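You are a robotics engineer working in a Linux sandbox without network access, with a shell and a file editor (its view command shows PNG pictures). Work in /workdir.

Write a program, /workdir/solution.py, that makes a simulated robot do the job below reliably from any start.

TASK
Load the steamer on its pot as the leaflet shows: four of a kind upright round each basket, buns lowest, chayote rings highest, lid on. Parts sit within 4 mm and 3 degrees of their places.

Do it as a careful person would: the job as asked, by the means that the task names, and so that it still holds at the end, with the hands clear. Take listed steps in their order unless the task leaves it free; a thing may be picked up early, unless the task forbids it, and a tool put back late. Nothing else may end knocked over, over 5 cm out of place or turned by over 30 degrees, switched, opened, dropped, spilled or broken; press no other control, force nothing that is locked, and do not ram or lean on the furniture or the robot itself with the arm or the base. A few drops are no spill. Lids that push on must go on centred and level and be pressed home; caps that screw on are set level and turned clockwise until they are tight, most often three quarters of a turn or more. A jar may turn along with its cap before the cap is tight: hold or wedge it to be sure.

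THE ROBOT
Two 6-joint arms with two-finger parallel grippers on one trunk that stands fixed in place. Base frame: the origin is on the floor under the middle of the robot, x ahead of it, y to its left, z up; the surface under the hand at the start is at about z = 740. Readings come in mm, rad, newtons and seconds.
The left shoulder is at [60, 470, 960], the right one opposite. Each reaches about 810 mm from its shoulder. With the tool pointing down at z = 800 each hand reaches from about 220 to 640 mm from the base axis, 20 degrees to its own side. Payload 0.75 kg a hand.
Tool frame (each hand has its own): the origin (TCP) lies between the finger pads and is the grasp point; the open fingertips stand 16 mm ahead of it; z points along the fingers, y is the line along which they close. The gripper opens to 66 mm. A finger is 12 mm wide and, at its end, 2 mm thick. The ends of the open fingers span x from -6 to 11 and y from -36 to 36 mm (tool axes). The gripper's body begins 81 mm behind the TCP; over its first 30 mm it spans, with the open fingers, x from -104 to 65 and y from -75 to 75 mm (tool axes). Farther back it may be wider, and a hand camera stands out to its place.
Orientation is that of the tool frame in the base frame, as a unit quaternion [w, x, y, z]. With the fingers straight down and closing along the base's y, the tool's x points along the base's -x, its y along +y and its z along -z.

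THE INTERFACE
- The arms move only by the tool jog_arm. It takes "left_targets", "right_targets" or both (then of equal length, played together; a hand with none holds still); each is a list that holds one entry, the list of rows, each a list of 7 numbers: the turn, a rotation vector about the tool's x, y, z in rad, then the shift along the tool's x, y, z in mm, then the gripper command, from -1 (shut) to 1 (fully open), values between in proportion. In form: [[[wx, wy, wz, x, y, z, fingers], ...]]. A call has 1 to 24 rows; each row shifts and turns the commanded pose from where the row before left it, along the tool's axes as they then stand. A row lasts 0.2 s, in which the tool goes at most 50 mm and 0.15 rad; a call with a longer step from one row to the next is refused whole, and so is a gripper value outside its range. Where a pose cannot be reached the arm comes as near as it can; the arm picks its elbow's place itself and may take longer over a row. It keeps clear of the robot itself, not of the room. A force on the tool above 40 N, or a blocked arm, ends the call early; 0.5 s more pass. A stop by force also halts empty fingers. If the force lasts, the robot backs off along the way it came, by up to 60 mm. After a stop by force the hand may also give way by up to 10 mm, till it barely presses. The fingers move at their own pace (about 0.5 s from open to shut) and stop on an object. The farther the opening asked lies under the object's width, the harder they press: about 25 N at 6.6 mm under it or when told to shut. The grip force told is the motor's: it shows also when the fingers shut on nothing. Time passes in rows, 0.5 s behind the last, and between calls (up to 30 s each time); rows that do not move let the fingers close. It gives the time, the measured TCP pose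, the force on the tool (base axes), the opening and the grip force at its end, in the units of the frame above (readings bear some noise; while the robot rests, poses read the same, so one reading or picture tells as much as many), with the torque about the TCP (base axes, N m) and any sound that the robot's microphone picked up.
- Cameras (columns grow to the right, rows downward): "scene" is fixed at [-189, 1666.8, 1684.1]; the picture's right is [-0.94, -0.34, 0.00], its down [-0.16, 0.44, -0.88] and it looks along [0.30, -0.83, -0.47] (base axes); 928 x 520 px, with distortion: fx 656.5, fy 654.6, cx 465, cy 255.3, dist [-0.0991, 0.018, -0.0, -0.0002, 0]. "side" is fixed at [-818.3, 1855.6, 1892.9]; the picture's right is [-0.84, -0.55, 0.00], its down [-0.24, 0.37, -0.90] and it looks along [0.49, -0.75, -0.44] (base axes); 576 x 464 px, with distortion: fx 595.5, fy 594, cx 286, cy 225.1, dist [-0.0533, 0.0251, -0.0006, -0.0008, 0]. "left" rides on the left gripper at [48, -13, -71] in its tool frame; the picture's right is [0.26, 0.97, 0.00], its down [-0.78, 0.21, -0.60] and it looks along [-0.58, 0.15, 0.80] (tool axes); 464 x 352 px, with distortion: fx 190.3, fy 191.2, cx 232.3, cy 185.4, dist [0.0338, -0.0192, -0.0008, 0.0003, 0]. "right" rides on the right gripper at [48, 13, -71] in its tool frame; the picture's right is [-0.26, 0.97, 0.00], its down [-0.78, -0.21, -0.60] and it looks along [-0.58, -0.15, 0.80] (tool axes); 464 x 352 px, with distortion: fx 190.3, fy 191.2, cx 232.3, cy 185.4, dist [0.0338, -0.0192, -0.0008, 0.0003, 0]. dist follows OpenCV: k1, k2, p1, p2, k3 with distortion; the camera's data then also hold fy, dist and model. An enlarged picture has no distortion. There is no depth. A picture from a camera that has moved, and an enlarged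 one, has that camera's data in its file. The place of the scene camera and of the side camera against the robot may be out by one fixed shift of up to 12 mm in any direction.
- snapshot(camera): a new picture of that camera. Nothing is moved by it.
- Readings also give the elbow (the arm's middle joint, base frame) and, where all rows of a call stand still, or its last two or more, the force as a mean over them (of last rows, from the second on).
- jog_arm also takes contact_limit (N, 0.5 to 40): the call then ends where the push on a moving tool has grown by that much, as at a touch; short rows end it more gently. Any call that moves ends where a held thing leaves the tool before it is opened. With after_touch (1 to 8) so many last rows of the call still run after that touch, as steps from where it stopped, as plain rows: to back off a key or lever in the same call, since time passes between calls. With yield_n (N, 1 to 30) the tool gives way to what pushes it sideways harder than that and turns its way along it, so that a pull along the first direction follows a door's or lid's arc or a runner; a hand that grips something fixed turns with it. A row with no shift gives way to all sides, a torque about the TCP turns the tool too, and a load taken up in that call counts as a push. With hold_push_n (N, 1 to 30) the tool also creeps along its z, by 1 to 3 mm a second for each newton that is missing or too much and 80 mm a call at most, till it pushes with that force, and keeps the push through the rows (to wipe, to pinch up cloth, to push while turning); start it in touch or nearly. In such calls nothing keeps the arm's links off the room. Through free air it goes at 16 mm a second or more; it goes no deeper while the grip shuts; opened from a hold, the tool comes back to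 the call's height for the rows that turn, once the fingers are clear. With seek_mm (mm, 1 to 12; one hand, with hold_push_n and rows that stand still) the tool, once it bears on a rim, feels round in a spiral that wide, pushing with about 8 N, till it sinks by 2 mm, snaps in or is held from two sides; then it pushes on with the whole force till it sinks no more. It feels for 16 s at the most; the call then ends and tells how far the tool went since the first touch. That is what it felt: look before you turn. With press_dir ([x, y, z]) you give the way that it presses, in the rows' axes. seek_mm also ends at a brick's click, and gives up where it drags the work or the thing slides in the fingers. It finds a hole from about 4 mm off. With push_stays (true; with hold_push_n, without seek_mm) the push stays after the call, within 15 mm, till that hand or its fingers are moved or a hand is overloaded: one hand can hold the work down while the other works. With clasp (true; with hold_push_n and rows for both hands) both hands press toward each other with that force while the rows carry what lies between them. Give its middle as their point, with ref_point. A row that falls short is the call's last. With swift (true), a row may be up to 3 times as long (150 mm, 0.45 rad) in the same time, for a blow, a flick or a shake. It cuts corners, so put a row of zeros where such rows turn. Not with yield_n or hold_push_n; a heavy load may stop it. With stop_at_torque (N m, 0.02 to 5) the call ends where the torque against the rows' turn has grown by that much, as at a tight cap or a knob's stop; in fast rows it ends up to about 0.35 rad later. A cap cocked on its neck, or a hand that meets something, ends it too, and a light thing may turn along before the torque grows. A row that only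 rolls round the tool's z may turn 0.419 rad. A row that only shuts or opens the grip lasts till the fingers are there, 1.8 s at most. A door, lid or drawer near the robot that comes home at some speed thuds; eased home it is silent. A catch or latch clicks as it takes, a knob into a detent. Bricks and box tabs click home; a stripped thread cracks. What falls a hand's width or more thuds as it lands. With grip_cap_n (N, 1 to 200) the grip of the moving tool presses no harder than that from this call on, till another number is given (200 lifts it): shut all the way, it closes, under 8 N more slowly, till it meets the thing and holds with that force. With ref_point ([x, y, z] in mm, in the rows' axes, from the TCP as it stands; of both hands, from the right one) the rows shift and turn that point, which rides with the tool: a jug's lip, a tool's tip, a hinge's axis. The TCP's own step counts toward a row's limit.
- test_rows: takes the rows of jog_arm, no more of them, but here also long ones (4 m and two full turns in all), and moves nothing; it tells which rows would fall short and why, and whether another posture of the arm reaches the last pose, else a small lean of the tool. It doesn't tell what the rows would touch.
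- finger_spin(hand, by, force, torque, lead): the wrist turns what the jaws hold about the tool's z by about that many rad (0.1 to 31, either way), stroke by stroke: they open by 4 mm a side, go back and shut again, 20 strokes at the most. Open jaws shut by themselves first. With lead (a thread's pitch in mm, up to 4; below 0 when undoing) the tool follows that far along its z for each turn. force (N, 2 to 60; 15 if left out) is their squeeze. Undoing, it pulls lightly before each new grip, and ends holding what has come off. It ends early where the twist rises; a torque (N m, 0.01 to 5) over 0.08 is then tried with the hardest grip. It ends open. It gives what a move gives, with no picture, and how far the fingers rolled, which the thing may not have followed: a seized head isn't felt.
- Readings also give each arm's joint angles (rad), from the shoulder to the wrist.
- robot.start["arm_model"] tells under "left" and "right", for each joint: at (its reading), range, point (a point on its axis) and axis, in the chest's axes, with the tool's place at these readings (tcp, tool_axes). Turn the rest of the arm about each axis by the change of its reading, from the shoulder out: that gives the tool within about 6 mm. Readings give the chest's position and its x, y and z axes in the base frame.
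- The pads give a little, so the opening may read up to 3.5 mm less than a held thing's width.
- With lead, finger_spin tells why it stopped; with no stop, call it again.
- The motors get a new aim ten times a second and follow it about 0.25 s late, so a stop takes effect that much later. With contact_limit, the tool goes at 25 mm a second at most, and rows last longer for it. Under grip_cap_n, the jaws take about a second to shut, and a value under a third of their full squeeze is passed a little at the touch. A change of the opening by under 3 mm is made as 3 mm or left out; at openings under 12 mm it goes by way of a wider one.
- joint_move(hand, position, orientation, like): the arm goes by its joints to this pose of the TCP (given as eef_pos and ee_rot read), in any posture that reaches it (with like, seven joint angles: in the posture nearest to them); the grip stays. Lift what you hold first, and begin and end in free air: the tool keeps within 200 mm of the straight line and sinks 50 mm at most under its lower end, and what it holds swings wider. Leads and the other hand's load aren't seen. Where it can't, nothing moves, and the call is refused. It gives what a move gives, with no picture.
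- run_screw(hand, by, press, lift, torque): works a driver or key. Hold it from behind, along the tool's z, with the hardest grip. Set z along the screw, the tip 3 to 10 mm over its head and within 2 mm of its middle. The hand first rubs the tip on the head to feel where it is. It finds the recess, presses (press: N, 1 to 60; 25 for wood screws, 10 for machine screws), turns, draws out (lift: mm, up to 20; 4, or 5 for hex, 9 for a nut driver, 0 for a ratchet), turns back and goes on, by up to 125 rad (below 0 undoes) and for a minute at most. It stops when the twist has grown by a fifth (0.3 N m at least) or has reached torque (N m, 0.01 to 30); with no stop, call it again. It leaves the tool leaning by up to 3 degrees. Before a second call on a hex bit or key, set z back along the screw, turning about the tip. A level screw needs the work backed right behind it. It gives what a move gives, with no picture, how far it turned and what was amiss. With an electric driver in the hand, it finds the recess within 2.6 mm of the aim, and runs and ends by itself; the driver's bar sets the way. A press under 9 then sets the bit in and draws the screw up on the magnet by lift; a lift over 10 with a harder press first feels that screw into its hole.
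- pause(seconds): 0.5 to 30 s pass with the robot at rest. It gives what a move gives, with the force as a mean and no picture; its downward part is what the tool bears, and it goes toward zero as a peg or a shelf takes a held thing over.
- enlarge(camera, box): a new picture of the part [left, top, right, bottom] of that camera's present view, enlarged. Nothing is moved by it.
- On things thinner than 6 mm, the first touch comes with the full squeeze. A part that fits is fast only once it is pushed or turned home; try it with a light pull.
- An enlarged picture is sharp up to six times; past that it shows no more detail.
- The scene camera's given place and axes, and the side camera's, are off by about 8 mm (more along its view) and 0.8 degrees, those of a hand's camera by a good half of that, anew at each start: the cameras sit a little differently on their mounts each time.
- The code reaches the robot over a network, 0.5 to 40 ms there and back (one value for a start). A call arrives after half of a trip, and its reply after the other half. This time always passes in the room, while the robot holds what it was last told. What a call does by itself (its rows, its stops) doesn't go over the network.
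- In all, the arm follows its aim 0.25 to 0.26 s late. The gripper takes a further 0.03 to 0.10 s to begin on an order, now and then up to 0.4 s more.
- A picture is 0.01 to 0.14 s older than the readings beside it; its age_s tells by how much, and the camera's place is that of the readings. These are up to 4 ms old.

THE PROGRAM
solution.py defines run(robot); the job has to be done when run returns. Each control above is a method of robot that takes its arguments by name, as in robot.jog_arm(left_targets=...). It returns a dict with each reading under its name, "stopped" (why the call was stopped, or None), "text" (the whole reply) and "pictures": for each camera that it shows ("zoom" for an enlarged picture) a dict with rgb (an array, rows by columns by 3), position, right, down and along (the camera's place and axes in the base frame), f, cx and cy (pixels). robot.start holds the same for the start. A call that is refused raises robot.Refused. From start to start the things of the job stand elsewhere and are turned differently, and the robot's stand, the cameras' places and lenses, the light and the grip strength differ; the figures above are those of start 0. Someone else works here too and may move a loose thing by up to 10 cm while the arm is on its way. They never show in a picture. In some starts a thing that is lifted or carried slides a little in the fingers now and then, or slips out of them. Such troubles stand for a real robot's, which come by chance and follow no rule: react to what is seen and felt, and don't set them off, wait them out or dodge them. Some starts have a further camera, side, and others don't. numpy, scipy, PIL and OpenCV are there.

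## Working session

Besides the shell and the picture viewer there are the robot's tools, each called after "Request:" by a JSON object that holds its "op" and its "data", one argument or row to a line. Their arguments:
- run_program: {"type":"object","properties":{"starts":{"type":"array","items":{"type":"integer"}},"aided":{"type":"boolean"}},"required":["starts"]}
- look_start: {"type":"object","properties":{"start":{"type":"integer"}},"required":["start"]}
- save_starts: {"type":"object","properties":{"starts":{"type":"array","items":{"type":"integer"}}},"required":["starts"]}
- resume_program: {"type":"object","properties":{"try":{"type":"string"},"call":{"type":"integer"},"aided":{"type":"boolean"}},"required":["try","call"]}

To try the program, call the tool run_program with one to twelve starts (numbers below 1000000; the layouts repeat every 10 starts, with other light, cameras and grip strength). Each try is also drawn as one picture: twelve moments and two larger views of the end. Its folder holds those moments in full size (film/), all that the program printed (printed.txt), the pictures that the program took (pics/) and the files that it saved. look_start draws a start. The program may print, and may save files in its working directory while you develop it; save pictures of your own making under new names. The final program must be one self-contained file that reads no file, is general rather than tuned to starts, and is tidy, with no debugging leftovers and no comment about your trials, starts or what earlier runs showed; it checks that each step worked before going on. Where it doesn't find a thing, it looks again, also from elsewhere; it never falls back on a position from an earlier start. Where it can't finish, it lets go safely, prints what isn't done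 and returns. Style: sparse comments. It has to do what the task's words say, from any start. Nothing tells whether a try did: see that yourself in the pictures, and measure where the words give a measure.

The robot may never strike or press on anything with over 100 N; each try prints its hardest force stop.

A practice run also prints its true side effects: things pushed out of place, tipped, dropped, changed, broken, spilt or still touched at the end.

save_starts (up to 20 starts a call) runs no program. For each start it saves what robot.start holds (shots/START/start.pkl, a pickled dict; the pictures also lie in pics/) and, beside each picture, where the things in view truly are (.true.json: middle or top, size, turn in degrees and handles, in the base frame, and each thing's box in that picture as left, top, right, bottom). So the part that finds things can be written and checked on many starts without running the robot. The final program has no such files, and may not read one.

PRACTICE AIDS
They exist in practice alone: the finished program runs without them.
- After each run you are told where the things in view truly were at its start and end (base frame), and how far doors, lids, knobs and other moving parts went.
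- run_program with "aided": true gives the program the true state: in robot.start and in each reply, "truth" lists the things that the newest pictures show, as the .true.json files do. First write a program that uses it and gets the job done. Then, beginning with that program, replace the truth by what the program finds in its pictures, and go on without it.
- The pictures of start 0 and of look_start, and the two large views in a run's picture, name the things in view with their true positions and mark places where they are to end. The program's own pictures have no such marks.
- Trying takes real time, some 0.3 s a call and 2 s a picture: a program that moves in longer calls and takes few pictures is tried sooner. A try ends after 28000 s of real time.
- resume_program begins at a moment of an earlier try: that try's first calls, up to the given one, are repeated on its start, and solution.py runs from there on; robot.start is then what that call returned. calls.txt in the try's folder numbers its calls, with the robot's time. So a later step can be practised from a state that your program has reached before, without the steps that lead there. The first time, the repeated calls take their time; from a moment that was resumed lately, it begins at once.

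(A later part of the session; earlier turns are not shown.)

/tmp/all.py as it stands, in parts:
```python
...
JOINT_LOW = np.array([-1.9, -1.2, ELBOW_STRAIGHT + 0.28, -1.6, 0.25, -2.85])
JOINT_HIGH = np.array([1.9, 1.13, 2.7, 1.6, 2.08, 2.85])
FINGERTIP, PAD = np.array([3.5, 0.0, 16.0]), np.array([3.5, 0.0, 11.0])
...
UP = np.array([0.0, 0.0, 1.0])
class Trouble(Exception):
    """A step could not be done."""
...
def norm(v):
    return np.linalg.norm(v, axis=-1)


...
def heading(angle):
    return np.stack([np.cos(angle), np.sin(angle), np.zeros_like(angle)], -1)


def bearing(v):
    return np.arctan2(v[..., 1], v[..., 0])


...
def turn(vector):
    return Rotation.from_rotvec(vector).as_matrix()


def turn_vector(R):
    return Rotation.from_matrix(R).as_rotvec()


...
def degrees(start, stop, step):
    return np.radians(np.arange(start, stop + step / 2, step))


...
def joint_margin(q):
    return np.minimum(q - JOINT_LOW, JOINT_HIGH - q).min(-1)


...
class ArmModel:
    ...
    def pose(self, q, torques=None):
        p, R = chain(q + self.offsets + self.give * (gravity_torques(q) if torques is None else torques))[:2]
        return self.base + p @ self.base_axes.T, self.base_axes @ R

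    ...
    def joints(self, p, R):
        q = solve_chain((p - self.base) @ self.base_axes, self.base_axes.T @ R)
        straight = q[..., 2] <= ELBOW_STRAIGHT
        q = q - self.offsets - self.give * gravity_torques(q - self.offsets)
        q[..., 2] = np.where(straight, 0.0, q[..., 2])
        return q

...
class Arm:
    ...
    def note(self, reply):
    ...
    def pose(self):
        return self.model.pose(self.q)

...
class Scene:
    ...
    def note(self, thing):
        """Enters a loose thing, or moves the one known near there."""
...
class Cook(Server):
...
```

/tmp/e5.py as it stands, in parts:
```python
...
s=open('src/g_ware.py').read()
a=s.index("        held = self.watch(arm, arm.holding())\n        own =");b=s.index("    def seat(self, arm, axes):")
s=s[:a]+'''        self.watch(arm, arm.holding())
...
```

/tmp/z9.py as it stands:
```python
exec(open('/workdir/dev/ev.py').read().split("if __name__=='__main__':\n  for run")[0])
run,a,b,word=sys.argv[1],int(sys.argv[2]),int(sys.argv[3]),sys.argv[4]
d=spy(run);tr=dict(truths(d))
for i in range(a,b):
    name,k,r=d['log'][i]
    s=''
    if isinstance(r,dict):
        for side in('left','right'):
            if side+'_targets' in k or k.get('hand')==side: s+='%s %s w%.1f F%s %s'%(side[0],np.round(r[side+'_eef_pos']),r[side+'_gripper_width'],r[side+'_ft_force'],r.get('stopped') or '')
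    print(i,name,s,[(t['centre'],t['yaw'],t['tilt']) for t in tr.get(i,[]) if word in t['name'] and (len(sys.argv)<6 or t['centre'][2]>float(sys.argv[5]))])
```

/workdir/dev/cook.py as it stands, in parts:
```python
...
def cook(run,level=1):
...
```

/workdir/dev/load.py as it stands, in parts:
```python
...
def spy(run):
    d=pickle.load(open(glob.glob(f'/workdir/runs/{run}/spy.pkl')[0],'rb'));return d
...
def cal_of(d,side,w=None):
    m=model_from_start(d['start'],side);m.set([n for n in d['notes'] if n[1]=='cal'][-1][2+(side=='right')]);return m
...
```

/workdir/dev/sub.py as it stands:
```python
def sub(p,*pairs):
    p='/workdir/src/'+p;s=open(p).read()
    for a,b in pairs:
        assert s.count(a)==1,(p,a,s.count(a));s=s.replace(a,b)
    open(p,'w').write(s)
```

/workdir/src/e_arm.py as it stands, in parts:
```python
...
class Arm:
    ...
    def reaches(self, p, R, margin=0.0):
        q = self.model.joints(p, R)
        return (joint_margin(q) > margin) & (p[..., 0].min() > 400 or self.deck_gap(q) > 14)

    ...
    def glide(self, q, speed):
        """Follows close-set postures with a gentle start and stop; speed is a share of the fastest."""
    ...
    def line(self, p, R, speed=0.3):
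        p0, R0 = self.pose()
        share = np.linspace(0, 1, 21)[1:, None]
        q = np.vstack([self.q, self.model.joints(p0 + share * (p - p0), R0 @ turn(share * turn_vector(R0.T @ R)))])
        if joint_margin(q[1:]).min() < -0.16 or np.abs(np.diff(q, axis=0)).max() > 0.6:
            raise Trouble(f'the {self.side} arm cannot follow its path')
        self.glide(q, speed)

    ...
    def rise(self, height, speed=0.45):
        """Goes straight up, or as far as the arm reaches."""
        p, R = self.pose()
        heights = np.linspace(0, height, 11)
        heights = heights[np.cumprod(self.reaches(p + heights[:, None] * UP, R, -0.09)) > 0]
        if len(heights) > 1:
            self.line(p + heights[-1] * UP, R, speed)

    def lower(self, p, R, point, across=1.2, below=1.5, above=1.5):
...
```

```bash
cd /workdir; python3 dev/show.py 025_start156 | cut -c1-220 | tail -50; cat runs/025_start156/printed.txt | tail -20
```

```text
171 shut basket 5.30
174 rim2 [-0.09  0.04 -0.01]
176 watch bas[489.3 -38.8 947.9] y-93.4 t2.7 bas[478.2 -34.1 951.8] y-102.6 t2.6 bas[500.8 -50.7 857.5] y87.1 t0.0
177 align -0.02 [ 0.   -0.14 -0.17 -0.11 -0.53]
179 watch bas[502.  -52.9 924.5] y-93.0 t2.6 bas[502.  -53.  924.5] y-93.0 t3.0 bas[500.8 -50.7 857.5] y87.1 t0.0
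180 align -0.01 [ 0.   -0.14 -0.17 -0.11 -0.53 -0.57]
183 watch bas[500.6 -54.1 920.1] y-93.2 t2.6 bas[501.1 -54.1 920.4] y-93.0 t2.4 bas[500.8 -50.7 857.5] y87.1 t0.0
183 over [ 0.71 -0.51 14.91] [-0.02  0.22  0.12]
186 step [ 0.02 -0.28  0.87] [2.10, -1.90, 0.90]
189 step [ 0.08 -0.16  0.37] [-0.20, -0.90, 1.70]
190 watch bas[500.4 -53.5 909.1] y-93.1 t2.4 bas[500.2 -53.5 908.9] y-93.0 t2.4 bas[500.8 -50.7 857.5] y87.1 t0.0
190 in [-0.39  0.1   3.44] [-0.    0.38  0.11] 2.40
193 watch bas[500.2 -53.5 908.9] y-93.0 t2.4 bas[500.7 -52.  905.4] y-93.0 t0.1 bas[500.8 -50.7 857.5] y87.1 t0.0
193 done basket [-0.33 -0.68 -0.09] 0.09 0.14
196 plan basket 5.38 5.27 2.95 grip[-72.  14. -15.][ 0.17  0.47 -0.87]
200 hover left bas[355.  367.9 806.8] y87.2 t0.7 bas[355.1 368.2 806.6] y87.6 t0.2
202 down [-0.26  0.15 -1.46]
203 shut basket 4.60
209 rim2 [-0.04 -0.03  0.08]
211 watch bas[491.3 -38.8 996.9] y-93.2 t2.7 bas[481.6 -33.7 995.9] y-102.2 t3.1 bas[500.7 -51.7 905.4] y-93.0 t0.0
212 align 0.01 [ 0.   -0.14 -0.17 -0.11 -0.53 -0.57  0.27]
214 watch bas[500.1 -52.9 971.7] y-93.0 t3.0 bas[499.9 -53.1 968.8] y-92.2 t5.7 bas[500.7 -51.7 905.4] y-93.0 t0.0
216 watch bas[499.2 -51.7 964.4] y-93.2 t2.9 bas[496.5 -57.2 963.8] y-93.4 t2.2 bas[500.7 -51.7 905.4] y-93.0 t0.0
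217 align 0.02 [ 0.   -0.14 -0.17 -0.11 -0.53 -0.57  0.27  0.43]
225 watch bas[499.8 -55.2 965.2] y-93.1 t3.1 bas[500.1 -54.4 965. ] y-93.2 t3.3 bas[500.7 -51.7 905.4] y-93.0 t0.0
225 over [-0.3   0.26 11.69] [ 1.04  0.35 -0.05]
229 step [ 1.07 -1.15  3.16] [-1.30, 1.10, -1.50]
232 step [ 0.97 -0.95 -0.71] [0.10, -0.60, -0.10]
233 watch bas[499.9 -54.  958. ] y-93.1 t3.5 bas[500.4 -52.7 958.5] y-92.9 t3.5 bas[500.7 -51.7 905.4] y-93.0 t0.0
233 in [-0.31  2.14  5.25] [1.24 0.65 0.3 ] 3.47
235 watch bas[500.4 -52.7 958.5] y-92.9 t3.5 bas[501.4 -49.7 953.3] y-93.2 t0.1 bas[500.7 -51.7 905.4] y-93.0 t0.0
235 done basket [ 0.18  1.77 -0.08] 0.11 -0.07
237 plan lid 4.65 4.53 2.50 grip[-1.  4. 22.][ 0.26 -0.72 -0.64]
248 T 248 the steamer was not found
250 plan lid 4.66 4.53 2.50 grip[-1.  4. 22.][ 0.26 -0.72 -0.64]
262 T 262 the steamer was not found
264 plan lid 4.64 4.53 2.61 grip[-3. -2. 22.][ 0.59  0.49 -0.64]
275 T 275 the steamer was not found
280 plan lid 4.67 4.53 2.50 grip[-1.  4. 22.][ 0.26 -0.72 -0.64]
291 T 291 the steamer was not found
295 plan lid 4.64 4.53 2.50 grip[-1.  4. 22.][ 0.26 -0.72 -0.64]
306 T 306 the steamer was not found
310 plan lid 4.66 4.53 2.50 grip[-1.  4. 22.][ 0.26 -0.72 -0.64]
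321 T 321 the steamer was not found
325 plan lid 4.68 4.53 2.50 grip[-1.  4. 22.][ 0.26 -0.72 -0.64]
335 T 335 the steamer was not found
339 plan lid 4.67 4.53 2.50 grip[-1.  4. 22.][ 0.26 -0.72 -0.64]
351 T 351 the steamer was not found
355 plan lid 4.65 4.53 2.61 grip[-3. -2. 22.][ 0.59  0.49 -0.64]
367 T 367 the steamer was not found
T 107 chaos
A basket has slipped out of the left hand.
T 248 the steamer was not found
T 262 the steamer was not found
T 275 the steamer was not found
T 291 the steamer was not found
T 306 the steamer was not found
T 321 the steamer was not found
T 335 the steamer was not found
T 351 the steamer was not found
T 367 the steamer was not found
Stopped because the steamer was not found. Not done: put on the lid.
```

```bash
cd /workdir; python3 /tmp/z9.py 025_start156 232 250 basket | cut -c1-330; ls runs/025_start156 runs/025_start156/film
```

```text
232 enlarge  [([506.0, -37.0, 830.0], 88.0, 0), ([505.0, -38.0, 878.0], -92.0, 0), ([505.0, -37.0, 931.0], -92.0, 3)]
233 jog_arm l [527.  36. 960.] w22.4 F[0.9, 0.6, 0.2]  [([506.0, -37.0, 830.0], 88.0, 0), ([505.0, -38.0, 878.0], -92.0, 0), ([506.0, -36.0, 926.0], -92.0, 0)]
234 enlarge  [([506.0, -37.0, 830.0], 88.0, 0), ([505.0, -38.0, 878.0], -92.0, 0), ([506.0, -36.0, 926.0], -92.0, 0)]
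235 jog_arm l [578. 378. 893.] w66.0 F[8.3, -3.8, -0.5]  [([663.0, 13.0, 814.0], 167.0, 90), ([673.0, 63.0, 815.0], -12.0, 90), ([682.0, 110.0, 815.0], -12.0, 90)]
236 enlarge  [([663.0, 13.0, 814.0], 167.0, 90), ([673.0, 63.0, 815.0], -12.0, 90), ([682.0, 110.0, 815.0], -12.0, 90)]
237 jog_arm r [ 487. -132. 1135.] w66.0 F[8.0, 3.0, 4.1]  [([663.0, 13.0, 814.0], 167.0, 90), ([673.0, 63.0, 815.0], -12.0, 90), ([682.0, 110.0, 815.0], -12.0, 90)]
238 enlarge  [([663.0, 13.0, 814.0], 167.0, 90), ([673.0, 63.0, 815.0], -12.0, 90), ([682.0, 110.0, 815.0], -12.0, 90)]
239 jog_arm r [ 486. -110. 1119.] w66.0 F[-6.8, -4.8, -4.3]  [([663.0, 13.0, 814.0], 167.0, 90), ([673.0, 63.0, 815.0], -12.0, 90), ([682.0, 110.0, 815.0], -12.0, 90)]
240 jog_arm r [ 481.  -87. 1102.] w66.0 F[-1.9, -1.6, -0.1]  [([663.0, 13.0, 814.0], 167.0, 90), ([673.0, 63.0, 815.0], -12.0, 90), ([682.0, 110.0, 815.0], -12.0, 90)]
241 snapshot  [([663.0, 13.0, 814.0], 167.0, 90), ([673.0, 63.0, 815.0], -12.0, 90), ([682.0, 110.0, 815.0], -12.0, 90)]
242 jog_arm r [ 480.  -88. 1101.] w66.0 F[-1.5, -1.9, -2.7]  [([663.0, 13.0, 814.0], 167.0, 90), ([673.0, 63.0, 815.0], -12.0, 90), ([682.0, 110.0, 815.0], -12.0, 90)]
243 snapshot  [([663.0, 13.0, 814.0], 167.0, 90), ([673.0, 63.0, 815.0], -12.0, 90), ([682.0, 110.0, 815.0], -12.0, 90)]
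244 jog_arm r [ 393.   40. 1070.] w66.0 F[-0.2, -1.0, 1.6]  [([663.0, 13.0, 814.0], 167.0, 90), ([673.0, 63.0, 815.0], -12.0, 90), ([682.0, 110.0, 815.0], -12.0, 90)]
245 snapshot  [([663.0, 13.0, 814.0], 167.0, 90), ([673.0, 63.0, 815.0], -12.0, 90), ([682.0, 110.0, 815.0], -12.0, 90)]
246 jog_arm r [ 505. -200. 1094.] w66.0 F[7.4, 3.6, 2.5]  [([663.0, 13.0, 814.0], 167.0, 90), ([673.0, 63.0, 815.0], -12.0, 90), ([682.0, 110.0, 815.0], -12.0, 90)]
247 snapshot  [([663.0, 13.0, 814.0], 167.0, 90), ([673.0, 63.0, 815.0], -12.0, 90), ([682.0, 110.0, 815.0], -12.0, 90)]
248 jog_arm l [580. 380. 892.] w66.0 F[-4.6, 1.9, 0.7]  [([663.0, 13.0, 814.0], 167.0, 90), ([673.0, 63.0, 815.0], -12.0, 90), ([682.0, 110.0, 815.0], -12.0, 90)]
249 enlarge  [([663.0, 13.0, 814.0], 167.0, 90), ([673.0, 63.0, 815.0], -12.0, 90), ([682.0, 110.0, 815.0], -12.0, 90)]
runs/025_start156:
calls.txt
film
film.png
pics
printed.txt
solution.py
spy.pkl

runs/025_start156/film:
00_0s.png
01_28s.png
02_62s.png
03_95s.png
04_122s.png
05_157s.png
06_212s.png
07_265s.png
08_328s.png
09_408s.png
10_536s.png
11_632s.png
```

```bash
cd /workdir; cat dev/cook.py; cat src/a_geo.py | sed -n 1,217p
```

```text
exec(open('/workdir/dev/show.py').read().split("if __name__")[0])
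class Done(Exception): pass
def cook(run,level=1):
    f='/tmp/cook_%s.pkl'%run;d=spy(run);w=[n for n in d['notes'] if n[1]=='world'][0]
    class Rb: start=d['start']
    s=Cook(Rb);s.log=lambda *a:print(*[fmt(x) for x in a])
    for a in s.arms: a.model=cal_of(d,a.side)
    s.stack=[T(x) for x in w[2]];s.loose=[T(x) for x in w[3]];s.unexplored=[]
    s.leaflet=Post(at_height(s.stack[0].at+[330,0,0],1000),150)
    if not os.path.exists(f):
        vs=[view_at(d,n,(s.left if d['log'][n][1]['camera']=='left' else s.right).model) for n in range(1,w[0]) if d['log'][n][0]=='snapshot']
        s.map_table(vs);pickle.dump((s.ground,s.room,s.front),open(f,'wb'))
    s.ground,s.room,s.front=pickle.load(open(f,'rb'))
    for i in range(level): s.stack.append(Thing('basket',s.stack[-1].at+48*UP,s.stack[0].axes))
    return s
"""Load a dim sum steamer: three baskets on the pot, four pieces of food in each, lid on top.

Lengths are in mm and angles in rad. All things are found with the hand cameras.
"""
import contextlib
import itertools
from dataclasses import dataclass, field

import cv2
import numpy as np
from scipy.ndimage import gaussian_filter1d
from scipy.optimize import least_squares, minimize
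from scipy.signal import fftconvolve
from scipy.spatial.transform import Rotation

TABLE, MAT = 740.0, 750.0
POT_RIM = 810.0
POT_BAND, BASKET_BAND = (77.0, 69.0), (74.7, 69.7)
BASKET_HEIGHT, BASKET_PITCH, BASKET_DEPTH = 56.0, 48.0, 44.0
LID_PITCH, KNOB_HEIGHT = 22.0, 18.0
SLAT_PITCH, SLAT_CONTRAST, WEAVE_PITCH = 15.0, 0.04, 9.87
SLOT_RADIUS = 37.0
DIP = np.radians(2.5)

SHOULDER = {'left': np.array([60.0, 470.0, 960.0]), 'right': np.array([60.0, -470.0, 960.0])}
UPPER_ARM, FOREARM, HAND = np.array([59.55, 0.0, 300.0]), 300.0, 199.75
ELBOW_STRAIGHT = np.arctan2(UPPER_ARM[0], UPPER_ARM[2])
JOINT_LOW = np.array([-1.9, -1.2, ELBOW_STRAIGHT + 0.28, -1.6, 0.25, -2.85])
JOINT_HIGH = np.array([1.9, 1.13, 2.7, 1.6, 2.08, 2.85])
FINGERTIP, PAD = np.array([3.5, 0.0, 16.0]), np.array([3.5, 0.0, 11.0])
FINGER_OUTLINE = np.array([[11.8, 7.7, 0.5], [8.4, 0.7, 16.8], [-1.5, 0.3, 15.7], [-6.4, 1.5, 0.5]])
LINE_OF_SIGHT = np.array([-0.26, 0.0, 0.966])
UP = np.array([0.0, 0.0, 1.0])


class Trouble(Exception):
    """A step could not be done."""


class Halt(Trouble):
    """The robot ended a move early."""


# ---------------------------------------------------------------- geometry

def norm(v):
    return np.linalg.norm(v, axis=-1)


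def unit(v):
    return v / norm(v)[..., None]


def wrap(angle, period=2 * np.pi):
    return (angle + period / 2) % period - period / 2


def heading(angle):
    return np.stack([np.cos(angle), np.sin(angle), np.zeros_like(angle)], -1)


def bearing(v):
    return np.arctan2(v[..., 1], v[..., 0])


def at_height(p, z):
    return np.array([p[0], p[1], z])


def apply(R, v):
    return (R @ np.asarray(v)[..., None])[..., 0]


def turn(vector):
    return Rotation.from_rotvec(vector).as_matrix()


def turn_vector(R):
    return Rotation.from_matrix(R).as_rotvec()


def about(k, angle):
    c, s = np.cos(angle), np.sin(angle)
    R = np.zeros(np.shape(angle) + (3, 3))
    i, j = (k + 1) % 3, (k + 2) % 3
    R[..., k, k], R[..., i, i], R[..., j, j], R[..., j, i], R[..., i, j] = 1, c, c, s, -s
    return R


def tool_axes(yaw, lean=0.0):
    """Fingers down, then leant so that they point toward the heading yaw."""
    return about(2, yaw) @ about(1, np.pi - lean)


def tilt_of(axis):
    return np.arccos(np.clip(axis[2], -1, 1))


def grid(*axes):
    return [a.ravel() for a in np.meshgrid(*axes, indexing='ij')]


def degrees(start, stop, step):
    return np.radians(np.arange(start, stop + step / 2, step))


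def chain(q):
    """TCP, tool axes, elbow and wrist, measured from the shoulder."""
    upper = about(2, q[..., 0]) @ about(1, q[..., 1])
    fore = upper @ about(1, q[..., 2])
    R = fore @ about(2, q[..., 3]) @ about(1, q[..., 4]) @ about(2, q[..., 5])
    elbow = upper @ UPPER_ARM
    wrist = elbow + FOREARM * fore[..., 2]
    return wrist + HAND * R[..., 2], R, elbow, wrist


def solve_chain(p, R):
    """Joint angles for a TCP measured from the shoulder; out of reach, the elbow comes out straight."""
    w = p - HAND * R[..., 2]
    upper = norm(UPPER_ARM)
    bend = np.arccos(np.clip((norm(w) ** 2 - upper ** 2 - FOREARM ** 2) / (2 * upper * FOREARM), -1, 1))
    pan, elbow = bearing(w), bend + ELBOW_STRAIGHT
    lift = (np.arctan2(norm(w[..., :2]), w[..., 2]) - ELBOW_STRAIGHT
            - np.arctan2(FOREARM * np.sin(bend), upper + FOREARM * np.cos(bend)))
    M = np.swapaxes(about(2, pan) @ about(1, lift + elbow), -1, -2) @ R
    return np.stack([pan, lift, elbow, np.arctan2(M[..., 1, 2], M[..., 0, 2]),
                     np.arccos(np.clip(M[..., 2, 2], -1, 1)), np.arctan2(M[..., 2, 1], -M[..., 2, 0])], -1)


def gravity_torques(q):
    _, R, elbow, wrist = chain(q)
    pitch = heading(q[..., 0] + np.pi / 2)
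    fore = (wrist - elbow) / FOREARM
    hand = wrist + R @ np.array([-8.0, 0.0, 90.0])
    levers = [(0.8 * elbow / 2 + 0.7 * (elbow + wrist) / 2 + 0.8 * hand, pitch),
              (0.7 * (wrist - elbow) / 2 + 0.8 * (hand - elbow), pitch),
              (0.8 * (hand - wrist), fore),
              (0.8 * (hand - wrist), unit(np.cross(fore, R[..., 2]) + 1e-9))]
    torques = np.zeros(q.shape)
    for j, (lever, axis) in enumerate(levers, 1):
        torques[..., j] = (np.cross(lever, -UP) * axis).sum(-1) * 0.00981
    return torques


def joint_margin(q):
    return np.minimum(q - JOINT_LOW, JOINT_HIGH - q).min(-1)


def gripper_points(width):
    """Points on the fingers and on the gripper's body, in tool axes."""
    s = np.arange(0.0, 67.0, 3.0)
    inner, outer = width / 2 + 0 * s, width / 2 + 2 + np.minimum(0.47 * s, 29)
    front, back = 9.3 + 0.316 * s, -0.3 - 0.42 * s
    fingers = [np.c_[x, side * y, 16 - s] for side in (-1, 1)
               for x, y in ((front, inner), (front, outer), (back, inner), (back, outer), ((front + back) / 2, outer))]
    boxes = [((-22, 22), np.linspace(-76, 76, 7), (-62, -81, -105)),
             ((40, 66), (-24, 0, 24), (-60, -85)),
             ((-110, -85, -60), (-34, 0, 34), (-81, -110, -140)),
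             ((-35, 35), (-35, 35), (-120, -160, -200, -230))]
    return np.concatenate(fingers), np.concatenate([np.stack(grid(*box), -1) for box in boxes]).astype(float)


def read_pose(reply, side):
    w, x, y, z = reply[side + '_ee_rot']
    return np.array(reply[side + '_eef_pos'], float), Rotation.from_quat([x, y, z, w]).as_matrix()


def picture_axes(picture):
    return Rotation.from_matrix(np.stack([picture['right'], picture['down'], picture['along']], 1)).as_matrix()


class ArmModel:
    """Where the hand and its camera truly are, given the joint readings."""

    # base shift, base tilt, joint offsets, give of joints 1 to 4 per N m, camera shift, camera turn
    SPREAD = np.r_[8, 8, 20, 0.006, 0.006, [0.015] * 3, [0.05] * 3, 0.0015, 0.0015, 0.004, 0.004, [4] * 3, [0.006] * 3]

    def __init__(self, side, start):
        p, R = read_pose(start, side)
        picture = start['pictures'][side]
        self.shoulder = SHOULDER[side]
        self.mount_at, self.mount_axes = R.T @ (picture['position'] - p), R.T @ picture_axes(picture)
        self.lens = np.array([picture['f'], picture['cx'], picture['cy']])
        self.white = np.ones(3, np.float32)
        self.set(np.zeros(len(self.SPREAD)))

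    def set(self, errors):
        self.errors = errors
        e = errors * self.SPREAD
        self.base, self.base_axes = self.shoulder + e[:3], turn([e[3], e[4], 0])
        self.offsets, self.give = e[5:11], np.r_[0, e[11:15], 0]
        self.camera_at, self.camera_axes = self.mount_at + e[15:18], turn(e[18:21]) @ self.mount_axes

    def swing(self, pivot, angle):
        """Turns the whole arm about a vertical line."""
        change = np.zeros(len(self.SPREAD))
        change[:3], change[5] = (about(2, angle) - np.eye(3)) @ (self.base - pivot), angle
        self.set(self.errors + change / self.SPREAD)

    def pose(self, q, torques=None):
        p, R = chain(q + self.offsets + self.give * (gravity_torques(q) if torques is None else torques))[:2]
        return self.base + p @ self.base_axes.T, self.base_axes @ R

    def camera(self, q, torques=None):
        p, R = self.pose(q, torques)
        return p + R @ self.camera_at, R @ self.camera_axes

    def joints(self, p, R):
        q = solve_chain((p - self.base) @ self.base_axes, self.base_axes.T @ R)
        straight = q[..., 2] <= ELBOW_STRAIGHT
        q = q - self.offsets - self.give * gravity_torques(q - self.offsets)
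        q[..., 2] = np.where(straight, 0.0, q[..., 2])
        return q

    def joints_of_picture(self, picture):
        R = picture_axes(picture) @ self.mount_axes.T
        return solve_chain(np.asarray(picture['position']) - R @ self.mount_at - self.shoulder, R)
```

```bash
cd /workdir; cat > /tmp/p1.py <<'E'
exec(open('/workdir/dev/cook.py').read())
run='025_start156';d=spy(run);s=cook(run);a=s.left
np.set_printoptions(precision=3,suppress=True,linewidth=200)
for i in list(range(208,236)):
    name,k,r=d['log'][i]
    if 'left_targets' in k:
        a.note(r);p,R=a.pose();print(i,a.q,p.round(),R[:,2].round(2),'margin',joint_margin(a.q).round(3))
a.note(d['log'][233][2]);p,R=a.pose()
for h in (0,4.5,9,20,45): q=a.model.joints(p+h*UP,R);print(h,q,joint_margin(q))
print(JOINT_LOW,JOINT_HIGH)
print(d['start']['arm_model']['left'])
E
python3 /tmp/p1.py
```

```text
209 [-0.845  0.714  0.815  0.328  1.211  2.63 ] [509.  32. 986.] [ 0.47 -0.15 -0.87] margin 0.22
212 [-0.874  0.899  0.545  0.389  1.361  2.47 ] [517.  16. 962.] [ 0.47 -0.07 -0.88] margin 0.069
214 [-0.853  0.989  0.368  0.311  1.486  2.534] [516.  17. 957.] [ 0.4  -0.08 -0.91] margin -0.108
217 [-0.852  0.988  0.353  0.326  1.501  2.538] [518.  21. 963.] [ 0.41 -0.07 -0.91] margin -0.123
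218 [-0.853  0.989  0.361  0.332  1.489  2.539] [519.  20. 960.] [ 0.42 -0.07 -0.91] margin -0.115
219 [-0.853  0.989  0.361  0.332  1.489  2.539] [519.  20. 960.] [ 0.42 -0.07 -0.91] margin -0.115
220 [-0.852  0.989  0.361  0.34   1.489  2.539] [521.  21. 961.] [ 0.42 -0.06 -0.9 ] margin -0.115
221 [-0.851  0.988  0.351  0.333  1.499  2.539] [520.  22. 964.] [ 0.42 -0.06 -0.91] margin -0.125
222 [-0.853  0.989  0.363  0.333  1.484  2.534] [520.  19. 960.] [ 0.42 -0.07 -0.9 ] margin -0.113
223 [-0.853  0.989  0.365  0.333  1.484  2.534] [520.  19. 959.] [ 0.42 -0.07 -0.9 ] margin -0.111
225 [-0.853  0.989  0.394  0.333  1.47   2.525] [519.  20. 950.] [ 0.41 -0.06 -0.91] margin -0.082
226 [-0.852  0.988  0.368  0.333  1.485  2.529] [520.  20. 958.] [ 0.42 -0.06 -0.91] margin -0.107
227 [-0.853  0.988  0.384  0.333  1.474  2.529] [520.  20. 954.] [ 0.42 -0.06 -0.91] margin -0.092
228 [-0.853  0.988  0.384  0.333  1.477  2.529] [519.  20. 954.] [ 0.41 -0.06 -0.91] margin -0.092
229 [-0.855  0.989  0.405  0.332  1.453  2.527] [519.  18. 947.] [ 0.41 -0.06 -0.91] margin -0.071
230 [-0.854  0.986  0.408  0.332  1.457  2.525] [519.  19. 947.] [ 0.41 -0.06 -0.91] margin -0.068
231 [-0.853  0.985  0.393  0.332  1.47   2.527] [519.  20. 952.] [ 0.41 -0.06 -0.91] margin -0.083
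233 [-0.851  0.988  0.368  0.335  1.478  2.532] [521.  20. 959.] [ 0.42 -0.07 -0.9 ] margin -0.108
235 [-0.358  0.929  0.754  0.511  1.761  1.035] [579. 365. 887.] [-0.08  0.49 -0.87] margin 0.201
0 [-0.851  0.988  0.368  0.335  1.478  2.532] -0.1078930181291779
4.5 [-0.851  1.012  0.305  0.334  1.516  2.543] -0.1710793607919358
9 [-0.851  1.059  0.     0.333  1.575  2.56 ] -0.4759528369882137
20 [-0.851  1.042  0.     0.333  1.592  2.564] -0.4759528369882137
45 [-0.851  1.004  0.     0.333  1.629  2.575] -0.4759528369882137
[-1.9   -1.2    0.476 -1.6    0.25  -2.85 ] [1.9  1.13 2.7  1.6  2.08 2.85]
{'at': [0.93462, 0.43302, 0.0, 1.17461, 0.0014, 1.5591, 0.92869], 'range': [[-3.05433, 3.05433], [-1.81514, 1.22173], [0.0, 0.0], [0.03491, 3.10669], [-3.05433, 3.05433], [-1.8326, 2.19911], [-3.05433, 3.05433]], 'point': [[60.0, 470.0, -48.1], [60.0, 470.0, 0.0], [60.0, 470.0, 0.0], [166.9, 325.3, 247.3], [285.7, 164.5, 239.9], [345.0, 84.1, 236.2], [343.4, 86.2, 131.5]], 'axis': [[0.0, 0.0, -1.0], [0.8044, 0.5941, 0.0], [0.0, 0.0, 0.0], [0.8044, 0.5941, 0.0], [-0.5937, 0.8038, 0.037], [0.8043, 0.5942, -0.0014], [0.0161, -0.0196, 0.9997]], 'slides': [False, False, False, False, False, False, False], 'tcp': [341.9, 88.0, 36.5], 'tool_axes': [[-0.9999, 0.005, 0.0155], [0.0053, 0.9998, 0.0195], [-0.0154, 0.0196, -0.9997]]}
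```

```bash
cd /workdir; cat > /tmp/e1.py <<'E'
exec(open('/workdir/dev/sub.py').read())
sub('e_arm.py',('''        """Goes straight up, or as far as the arm reaches."""
        p, R = self.pose()
        heights = np.linspace(0, height, 11)
        heights = heights[np.cumprod(self.reaches(p + heights[:, None] * UP, R, -0.09)) > 0]
        if len(heights) > 1:
            self.line(p + heights[-1] * UP, R, speed)
''','''        """Takes the fingertips straight up; at the end of the arm's reach the hand leans about them."""
        p, R = self.pose()
        leant = turn(degrees(0, 35, 0.5)[:, None] * heading(bearing(p - self.shoulder) - np.pi / 2)) @ R
        tips = p + R @ FINGERTIP + np.linspace(0, height, 21)[1:, None, None] * UP
        q = self.model.joints(tips - leant @ FINGERTIP, leant)
        good = joint_margin(q) > min(-0.09, joint_margin(self.q) - 0.01)
        if not good.any(1).all():
            raise Trouble(f'the {self.side} hand cannot be lifted')
        self.glide(np.vstack([self.q, q[np.arange(len(q)), good.argmax(1)]]), speed)
'''))
E
python3 /tmp/e1.py; grep -n "rise(" src/*.py; cat dev/build.sh dev/load.py; sh dev/build.sh spy
cat > /tmp/p2.py <<'E'
exec(open('/workdir/dev/cook.py').read())
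import glob
np.set_printoptions(precision=3,suppress=True,linewidth=200)
# how often would the lean be needed, at every opening/closing in past runs
for f in sorted(glob.glob('runs/02[345]_*')):
    run=f[5:];d=spy(run)
    class Rb: start=d['start']
    s=Cook(Rb)
    try:
        for a in s.arms: a.model=cal_of(d,a.side)
    except Exception: continue
    out=[]
    for i,(name,k,r) in enumerate(d['log']):
        for a in s.arms:
            t=k.get(a.side+'_targets')
            if t and len(t[0])==1 and isinstance(r,dict):
                a.note(r);got=[];a.glide=lambda q,sp:got.append(q)
                try: a.rise(60)
                except Trouble as e: out.append((i,'X'));continue
                R0=a.pose()[1];R1=a.model.pose(got[0][-1])[1];l=np.degrees(norm(turn_vector(R1@R0.T)))
                if l>0.3: out.append((i,a.side[0],round(float(l),1)))
    print(run,out)
E
python3 /tmp/p2.py 2>&1 | cut -c1-200
```

```text
src/e_arm.py:234:    def rise(self, height, speed=0.45):
src/g_ware.py:96:        arm.rise(rise, 0.3)
src/g_ware.py:101:        arm.rise(rise)
src/g_ware.py:267:        arm.rise(35 if askew else 85)
src/h_food.py:216:        arm.rise(60)
src/h_food.py:305:        arm.rise(60)
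src/i_job.py:17:                arm.rise(50, 0.3)
src/i_job.py:43:        arm.rise(40)
#!/bin/bash
cd /workdir; cat src/?_*.py > solution.py; for f in "$@"; do cat dev/$f.py >> solution.py; done; python3 -m py_compile solution.py && wc -l solution.py
import glob,pickle,time,sys,json,os
def _src(upto='z'):
    return ''.join(open(f).read() for f in sorted(glob.glob('/workdir/src/?_*.py')) if os.path.basename(f)[0]<=upto)
exec(compile(_src(),'/tmp/all.py','exec'));open('/tmp/all.py','w').write(_src())
np.set_printoptions(precision=2,suppress=True,linewidth=200)
def sheet(ims,cols=4,name='a',scale=1):
    ims=[np.clip(i,0,255).astype(np.uint8) for i in ims];ims=[i if i.ndim==3 else np.dstack([i]*3) for i in ims]
    H=max(i.shape[0] for i in ims);W=max(i.shape[1] for i in ims)
    ims=[np.pad(i,((0,H-i.shape[0]),(0,W-i.shape[1]),(0,0))) for i in ims]
    while len(ims)%cols: ims.append(ims[0]*0)
    im=np.vstack([np.hstack(ims[i:i+cols]) for i in range(0,len(ims),cols)])
    if scale!=1: im=cv2.resize(im,None,fx=scale,fy=scale,interpolation=cv2.INTER_AREA if scale<1 else cv2.INTER_CUBIC)
    cv2.imwrite(f'/workdir/v/{name}.png',im[...,::-1])
def dots(im,u,col=(0,255,0),r=0,k=1):
    for p in np.reshape(u,(-1,2)):
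        if np.abs(p).max()<5000: cv2.circle(im,(int(round((p[0]+.5)*k-.5)),int(round((p[1]+.5)*k-.5))),r,col,-1)
def start_of(s): return pickle.load(open(f'/workdir/shots/{s}/start.pkl','rb'))
def truth_of(s):
    th={}
    for f in glob.glob(f'/workdir/shots/{s}/pics/*.true.json'):
        for t in json.load(open(f))['things']: th[(t['name'],tuple(t['centre']))]=t
    return list(th.values())
def spy(run):
    d=pickle.load(open(glob.glob(f'/workdir/runs/{run}/spy.pkl')[0],'rb'));return d
def pic_of(entry):
    p=list(entry[2]['pictures'].values())[0];return {**p,'rgb':cv2.imdecode(p['rgb'],1)}
def aims_of(d,side):
    out=[];p=R=None
    for n,(name,k,r) in enumerate(d['log']):
        if name=='joint_move' and k['hand']==side:
            w,x,y,z=k['orientation'];p=np.array(k['position']);R=Rotation.from_quat([x,y,z,w]).as_matrix();A=[solve_chain(p-SHOULDER[side],R)]
        elif name=='jog_arm' and side+'_targets' in k:
            A=[]
            for row in k[side+'_targets'][0]:
                p=p+R@row[3:6];R=R@turn(row[:3]);A.append(solve_chain(p-SHOULDER[side],R))
        elif name=='pause' and p is not None: A=[solve_chain(p-SHOULDER[side],R)]
        else: continue
        pp,RR=read_pose(r,side);out.append((n,np.array(A),solve_chain(pp-SHOULDER[side],RR),r))
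    return out

def model_from_start(start,side):
    m=ArmModel(side,start);View(m,start['pictures'][side],66).balance_white();return m
class Replay:
    """Feeds a logged try back to the program; raises End where the log is used up or the calls differ."""
    class Refused(Exception): pass
    class End(BaseException): pass
    def __init__(s,run): s.d=spy(run);s.start=s.d['start'];s.n=0;s.notes=[];s.t=0
    @property
    def log(s): return range(s.n)
    def __getattr__(s,name):
        def call(**k):
            if s.n>=len(s.d['log']) or s.d['log'][s.n][0]!=name: raise Replay.End(f'{s.n} {name}')
            r=s.d['log'][s.n][2];s.n+=1
            if isinstance(r,str): raise s.Refused(r)
            return {**r,'pictures':{c:{**p,'rgb':cv2.imdecode(p['rgb'],1)} for c,p in r['pictures'].items()}}
        return call
def pics(d,side=None): return [(n,pic_of(e)) for n,e in enumerate(d['log']) if e[0] in('snapshot','enlarge') and side in(None,e[1]['camera'])]
def cal_of(d,side,w=None):
    m=model_from_start(d['start'],side);m.set([n for n in d['notes'] if n[1]=='cal'][-1][2+(side=='right')]);return m
def width_at(d,n,side):
    return [e[2][side+'_gripper_width'] for e in d['log'][:n] if isinstance(e[2],dict) and side+'_gripper_width' in e[2]][-1]
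def view_at(d,n,m):
    side=d['log'][n][1]['camera'];return View(m,pic_of(d['log'][n]),width_at(d,n,side))
2444 solution.py
023_start100 []
023_start113 [(581, 'l', 0.5)]
023_start121 []
023_start122 [(597, 'l', 0.5), (695, 'l', 0.5)]
023_start123 [(567, 'l', 0.5), (609, 'l', 1.0), (654, 'l', 1.0)]
023_start124 []
023_start125 []
023_start126 [(428, 'l', 2.0), (509, 'r', 1.0)]
023_start127 []
023_start128 [(617, 'l', 2.5)]
023_start129 [(530, 'r', 0.5), (654, 'r', 0.5)]
023_start130 []
024_start125 [(432, 'l', 2.0), (445, 'l', 5.5), (451, 'l', 5.5), (725, 'l', 2.0)]
024_start131 []
024_start132 [(679, 'l', 0.5)]
024_start133 []
024_start134 []
024_start135 []
024_start136 [(220, 'r', 1.0), (471, 'l', 3.5)]
024_start137 []
024_start138 []
024_start139 [(400, 'r', 0.5), (490, 'r', 0.5)]
024_start140 []
024_start141 []
025_start150 []
025_start151 []
025_start152 []
025_start153 []
025_start154 []
025_start155 [(264, 'l', 3.5)]
025_start156 [(233, 'l', 6.0)]
025_start157 [(170, 'l', 2.0)]
025_start158 []
025_start159 []
```

```bash
cd /workdir; cat > /tmp/e1.py <<'E'
exec(open('/workdir/dev/sub.py').read())
sub('e_arm.py',('''        leant = turn(degrees(0, 35, 0.5)[:, None] * heading(bearing(p - self.shoulder) - np.pi / 2)) @ R
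''','''        leans = degrees(0, 35, 0.5)
        leant = turn(leans[:, None] * heading(bearing(p - self.shoulder) - np.pi / 2)) @ R
'''),('''        good = joint_margin(q) > min(-0.09, joint_margin(self.q) - 0.01)
        if not good.any(1).all():
            raise Trouble(f'the {self.side} hand cannot be lifted')
        self.glide(np.vstack([self.q, q[np.arange(len(q)), good.argmax(1)]]), speed)
''','''        chosen = (np.minimum(joint_margin(q), -0.09) - 0.2 * leans).argmax(1)
        self.glide(np.vstack([self.q, q[np.arange(len(q)), chosen]]), speed)
'''))
E
python3 /tmp/e1.py; for r in 151 153 154; do echo == $r; python3 dev/show.py 025_start$r | awk '/plan lid/{f=1} f' | cut -c1-170 | head -42; done
```

```text
== 151
207 plan lid 5.28 5.32 2.14 grip[ 1.  1. 23.][-0.5  -0.29 -0.82]
211 hover left lid[519.6 438.  780.4] y-3.5 t0.6 lid[519.7 438.1 781.1] y-3.6 t0.4
214 down [-0.21  0.45 -0.1 ]
215 shut lid 20.50
220 rim2 [0.02 0.03 0.03]
222 watch lid[ 476.5   48.  1019.3] y90.7 t2.7 lid[ 475.9   48.9 1019.3] y91.1 t2.3 bas[487.2  36.6 953.8] y90.6 t0.0
224 watch lid[486.8  35.7 994.1] y90.4 t2.6 lid[487.   36.2 993.8] y90.3 t2.7 bas[487.2  36.6 953.8] y90.6 t0.0
228 watch lid[488.8  35.7 989. ] y90.7 t2.4 lid[488.9  35.9 989. ] y90.7 t2.3 bas[487.2  36.6 953.8] y90.6 t0.0
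228 over [ 0.54 -0.   13.25] [-0.17 -0.13  0.1 ]
230 step [ 0.23  0.23 -0.26] [2.60, -2.30, 2.00]
232 step [ 0.69  0.22 -0.55] [1.80, -2.00, 1.10]
233 watch lid[487.8  35.7 980.3] y90.3 t2.4 lid[487.8  35.9 980. ] y90.2 t2.2 bas[487.2  36.6 953.8] y90.6 t0.0
233 in [-0.59 -0.06  4.19] [-0.28 -0.07 -0.38] 2.22
236 watch lid[487.8  35.9 980. ] y90.2 t2.2 lid[486.7  34.9 975.1] y91.8 t0.5 bas[487.2  36.6 953.8] y90.6 t0.0
236 done lid [-1.05 -2.11 -0.7 ] 0.53 1.14
236 T 236 the lid does not sit right
240 plan lid 5.27 5.32 2.12 grip[ 1.  1. 23.][-0.5  -0.29 -0.82]
245 hover left lid[487.5  33.2 974.7] y91.3 t0.3 lid[487.4  33.8 974.8] y91.5 t0.2
247 down [ 0.4  -0.18 -0.35]
248 shut lid 20.50
251 chaos lid [ 417.02  108.36 1023.67]
253 T 253 chaos
260 leaning None
260 leaning None
263 leaning None
263 leaning None
263 T 263 a lid is not where it was
268 leaning None
268 leaning None
270 leaning None
270 leaning None
272 leaning None
272 leaning None
274 leaning None
274 leaning None
277 leaning None
277 leaning None
279 leaning None
279 leaning None
281 leaning None
281 leaning None
285 leaning None
== 153
215 plan lid 5.17 5.21 2.00 grip[-1.  2. 22.][ 0.32 -0.56 -0.77]
220 hover left lid[633.7 548.4 779.5] y-1.4 t0.3 lid[633.1 548.7 779.6] y-1.3 t0.2
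222 down [ 1.24 -0.11  0.62]
223 shut lid 20.40
226 chaos lid [ 501.35  246.41 1028.37]
228 T 228 chaos
236 leaning None
236 leaning None
239 leaning None
239 leaning None
239 T 239 a lid is not where it was
241 leaning None
241 leaning None
243 leaning None
243 leaning None
245 leaning None
245 leaning None
247 leaning None
247 leaning None
249 leaning None
249 leaning None
251 leaning None
251 leaning None
253 leaning None
253 leaning None
255 leaning None
255 leaning None
257 leaning None
257 leaning None
260 leaning None
260 leaning None
263 leaning None
263 leaning None
265 leaning None
265 leaning None
267 leaning None
267 leaning None
269 leaning None
269 leaning None
272 leaning None
272 leaning None
274 leaning None
== 154
257 plan lid 5.59 5.53 1.70 grip[-1.  6. 20.][ 0.06 -0.34 -0.94]
263 hover left lid[531.8 536.5 779.6] y-2.5 t0.8 lid[532.  535.5 779.5] y-2.5 t0.9
266 down [-0.21 -0.61 -0.63]
267 shut lid 20.00
268 chaos lid [530.42 535.13 784.65]
270 T 270 chaos
276 plan lid 5.57 5.53 1.67 grip[ 6.  1. 20.][-0.34 -0.06 -0.94]
281 hover left lid[531.6 535.5 779.8] y-2.4 t1.1 lid[531.  536.  779.4] y-2.4 t1.6
285 down [ 0.27  0.41 -0.29]
286 shut lid 20.20
290 rim2 [ 0.24  0.03 -0.14]
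291 chaos lid [ 454.19  154.16 1018.21]
293 T 293 chaos
300 leaning None
300 leaning None
305 leaning None
305 leaning None
305 T 305 a lid is not where it was
308 leaning None
308 leaning None
310 leaning None
310 leaning None
312 leaning None
312 leaning None
314 leaning None
314 leaning None
316 leaning None
316 leaning None
318 leaning None
318 leaning None
320 leaning None
320 leaning None
322 leaning None
322 leaning None
324 leaning None
324 leaning None
326 leaning None
326 leaning None
328 leaning None
328 leaning None
330 leaning None
330 leaning None
```

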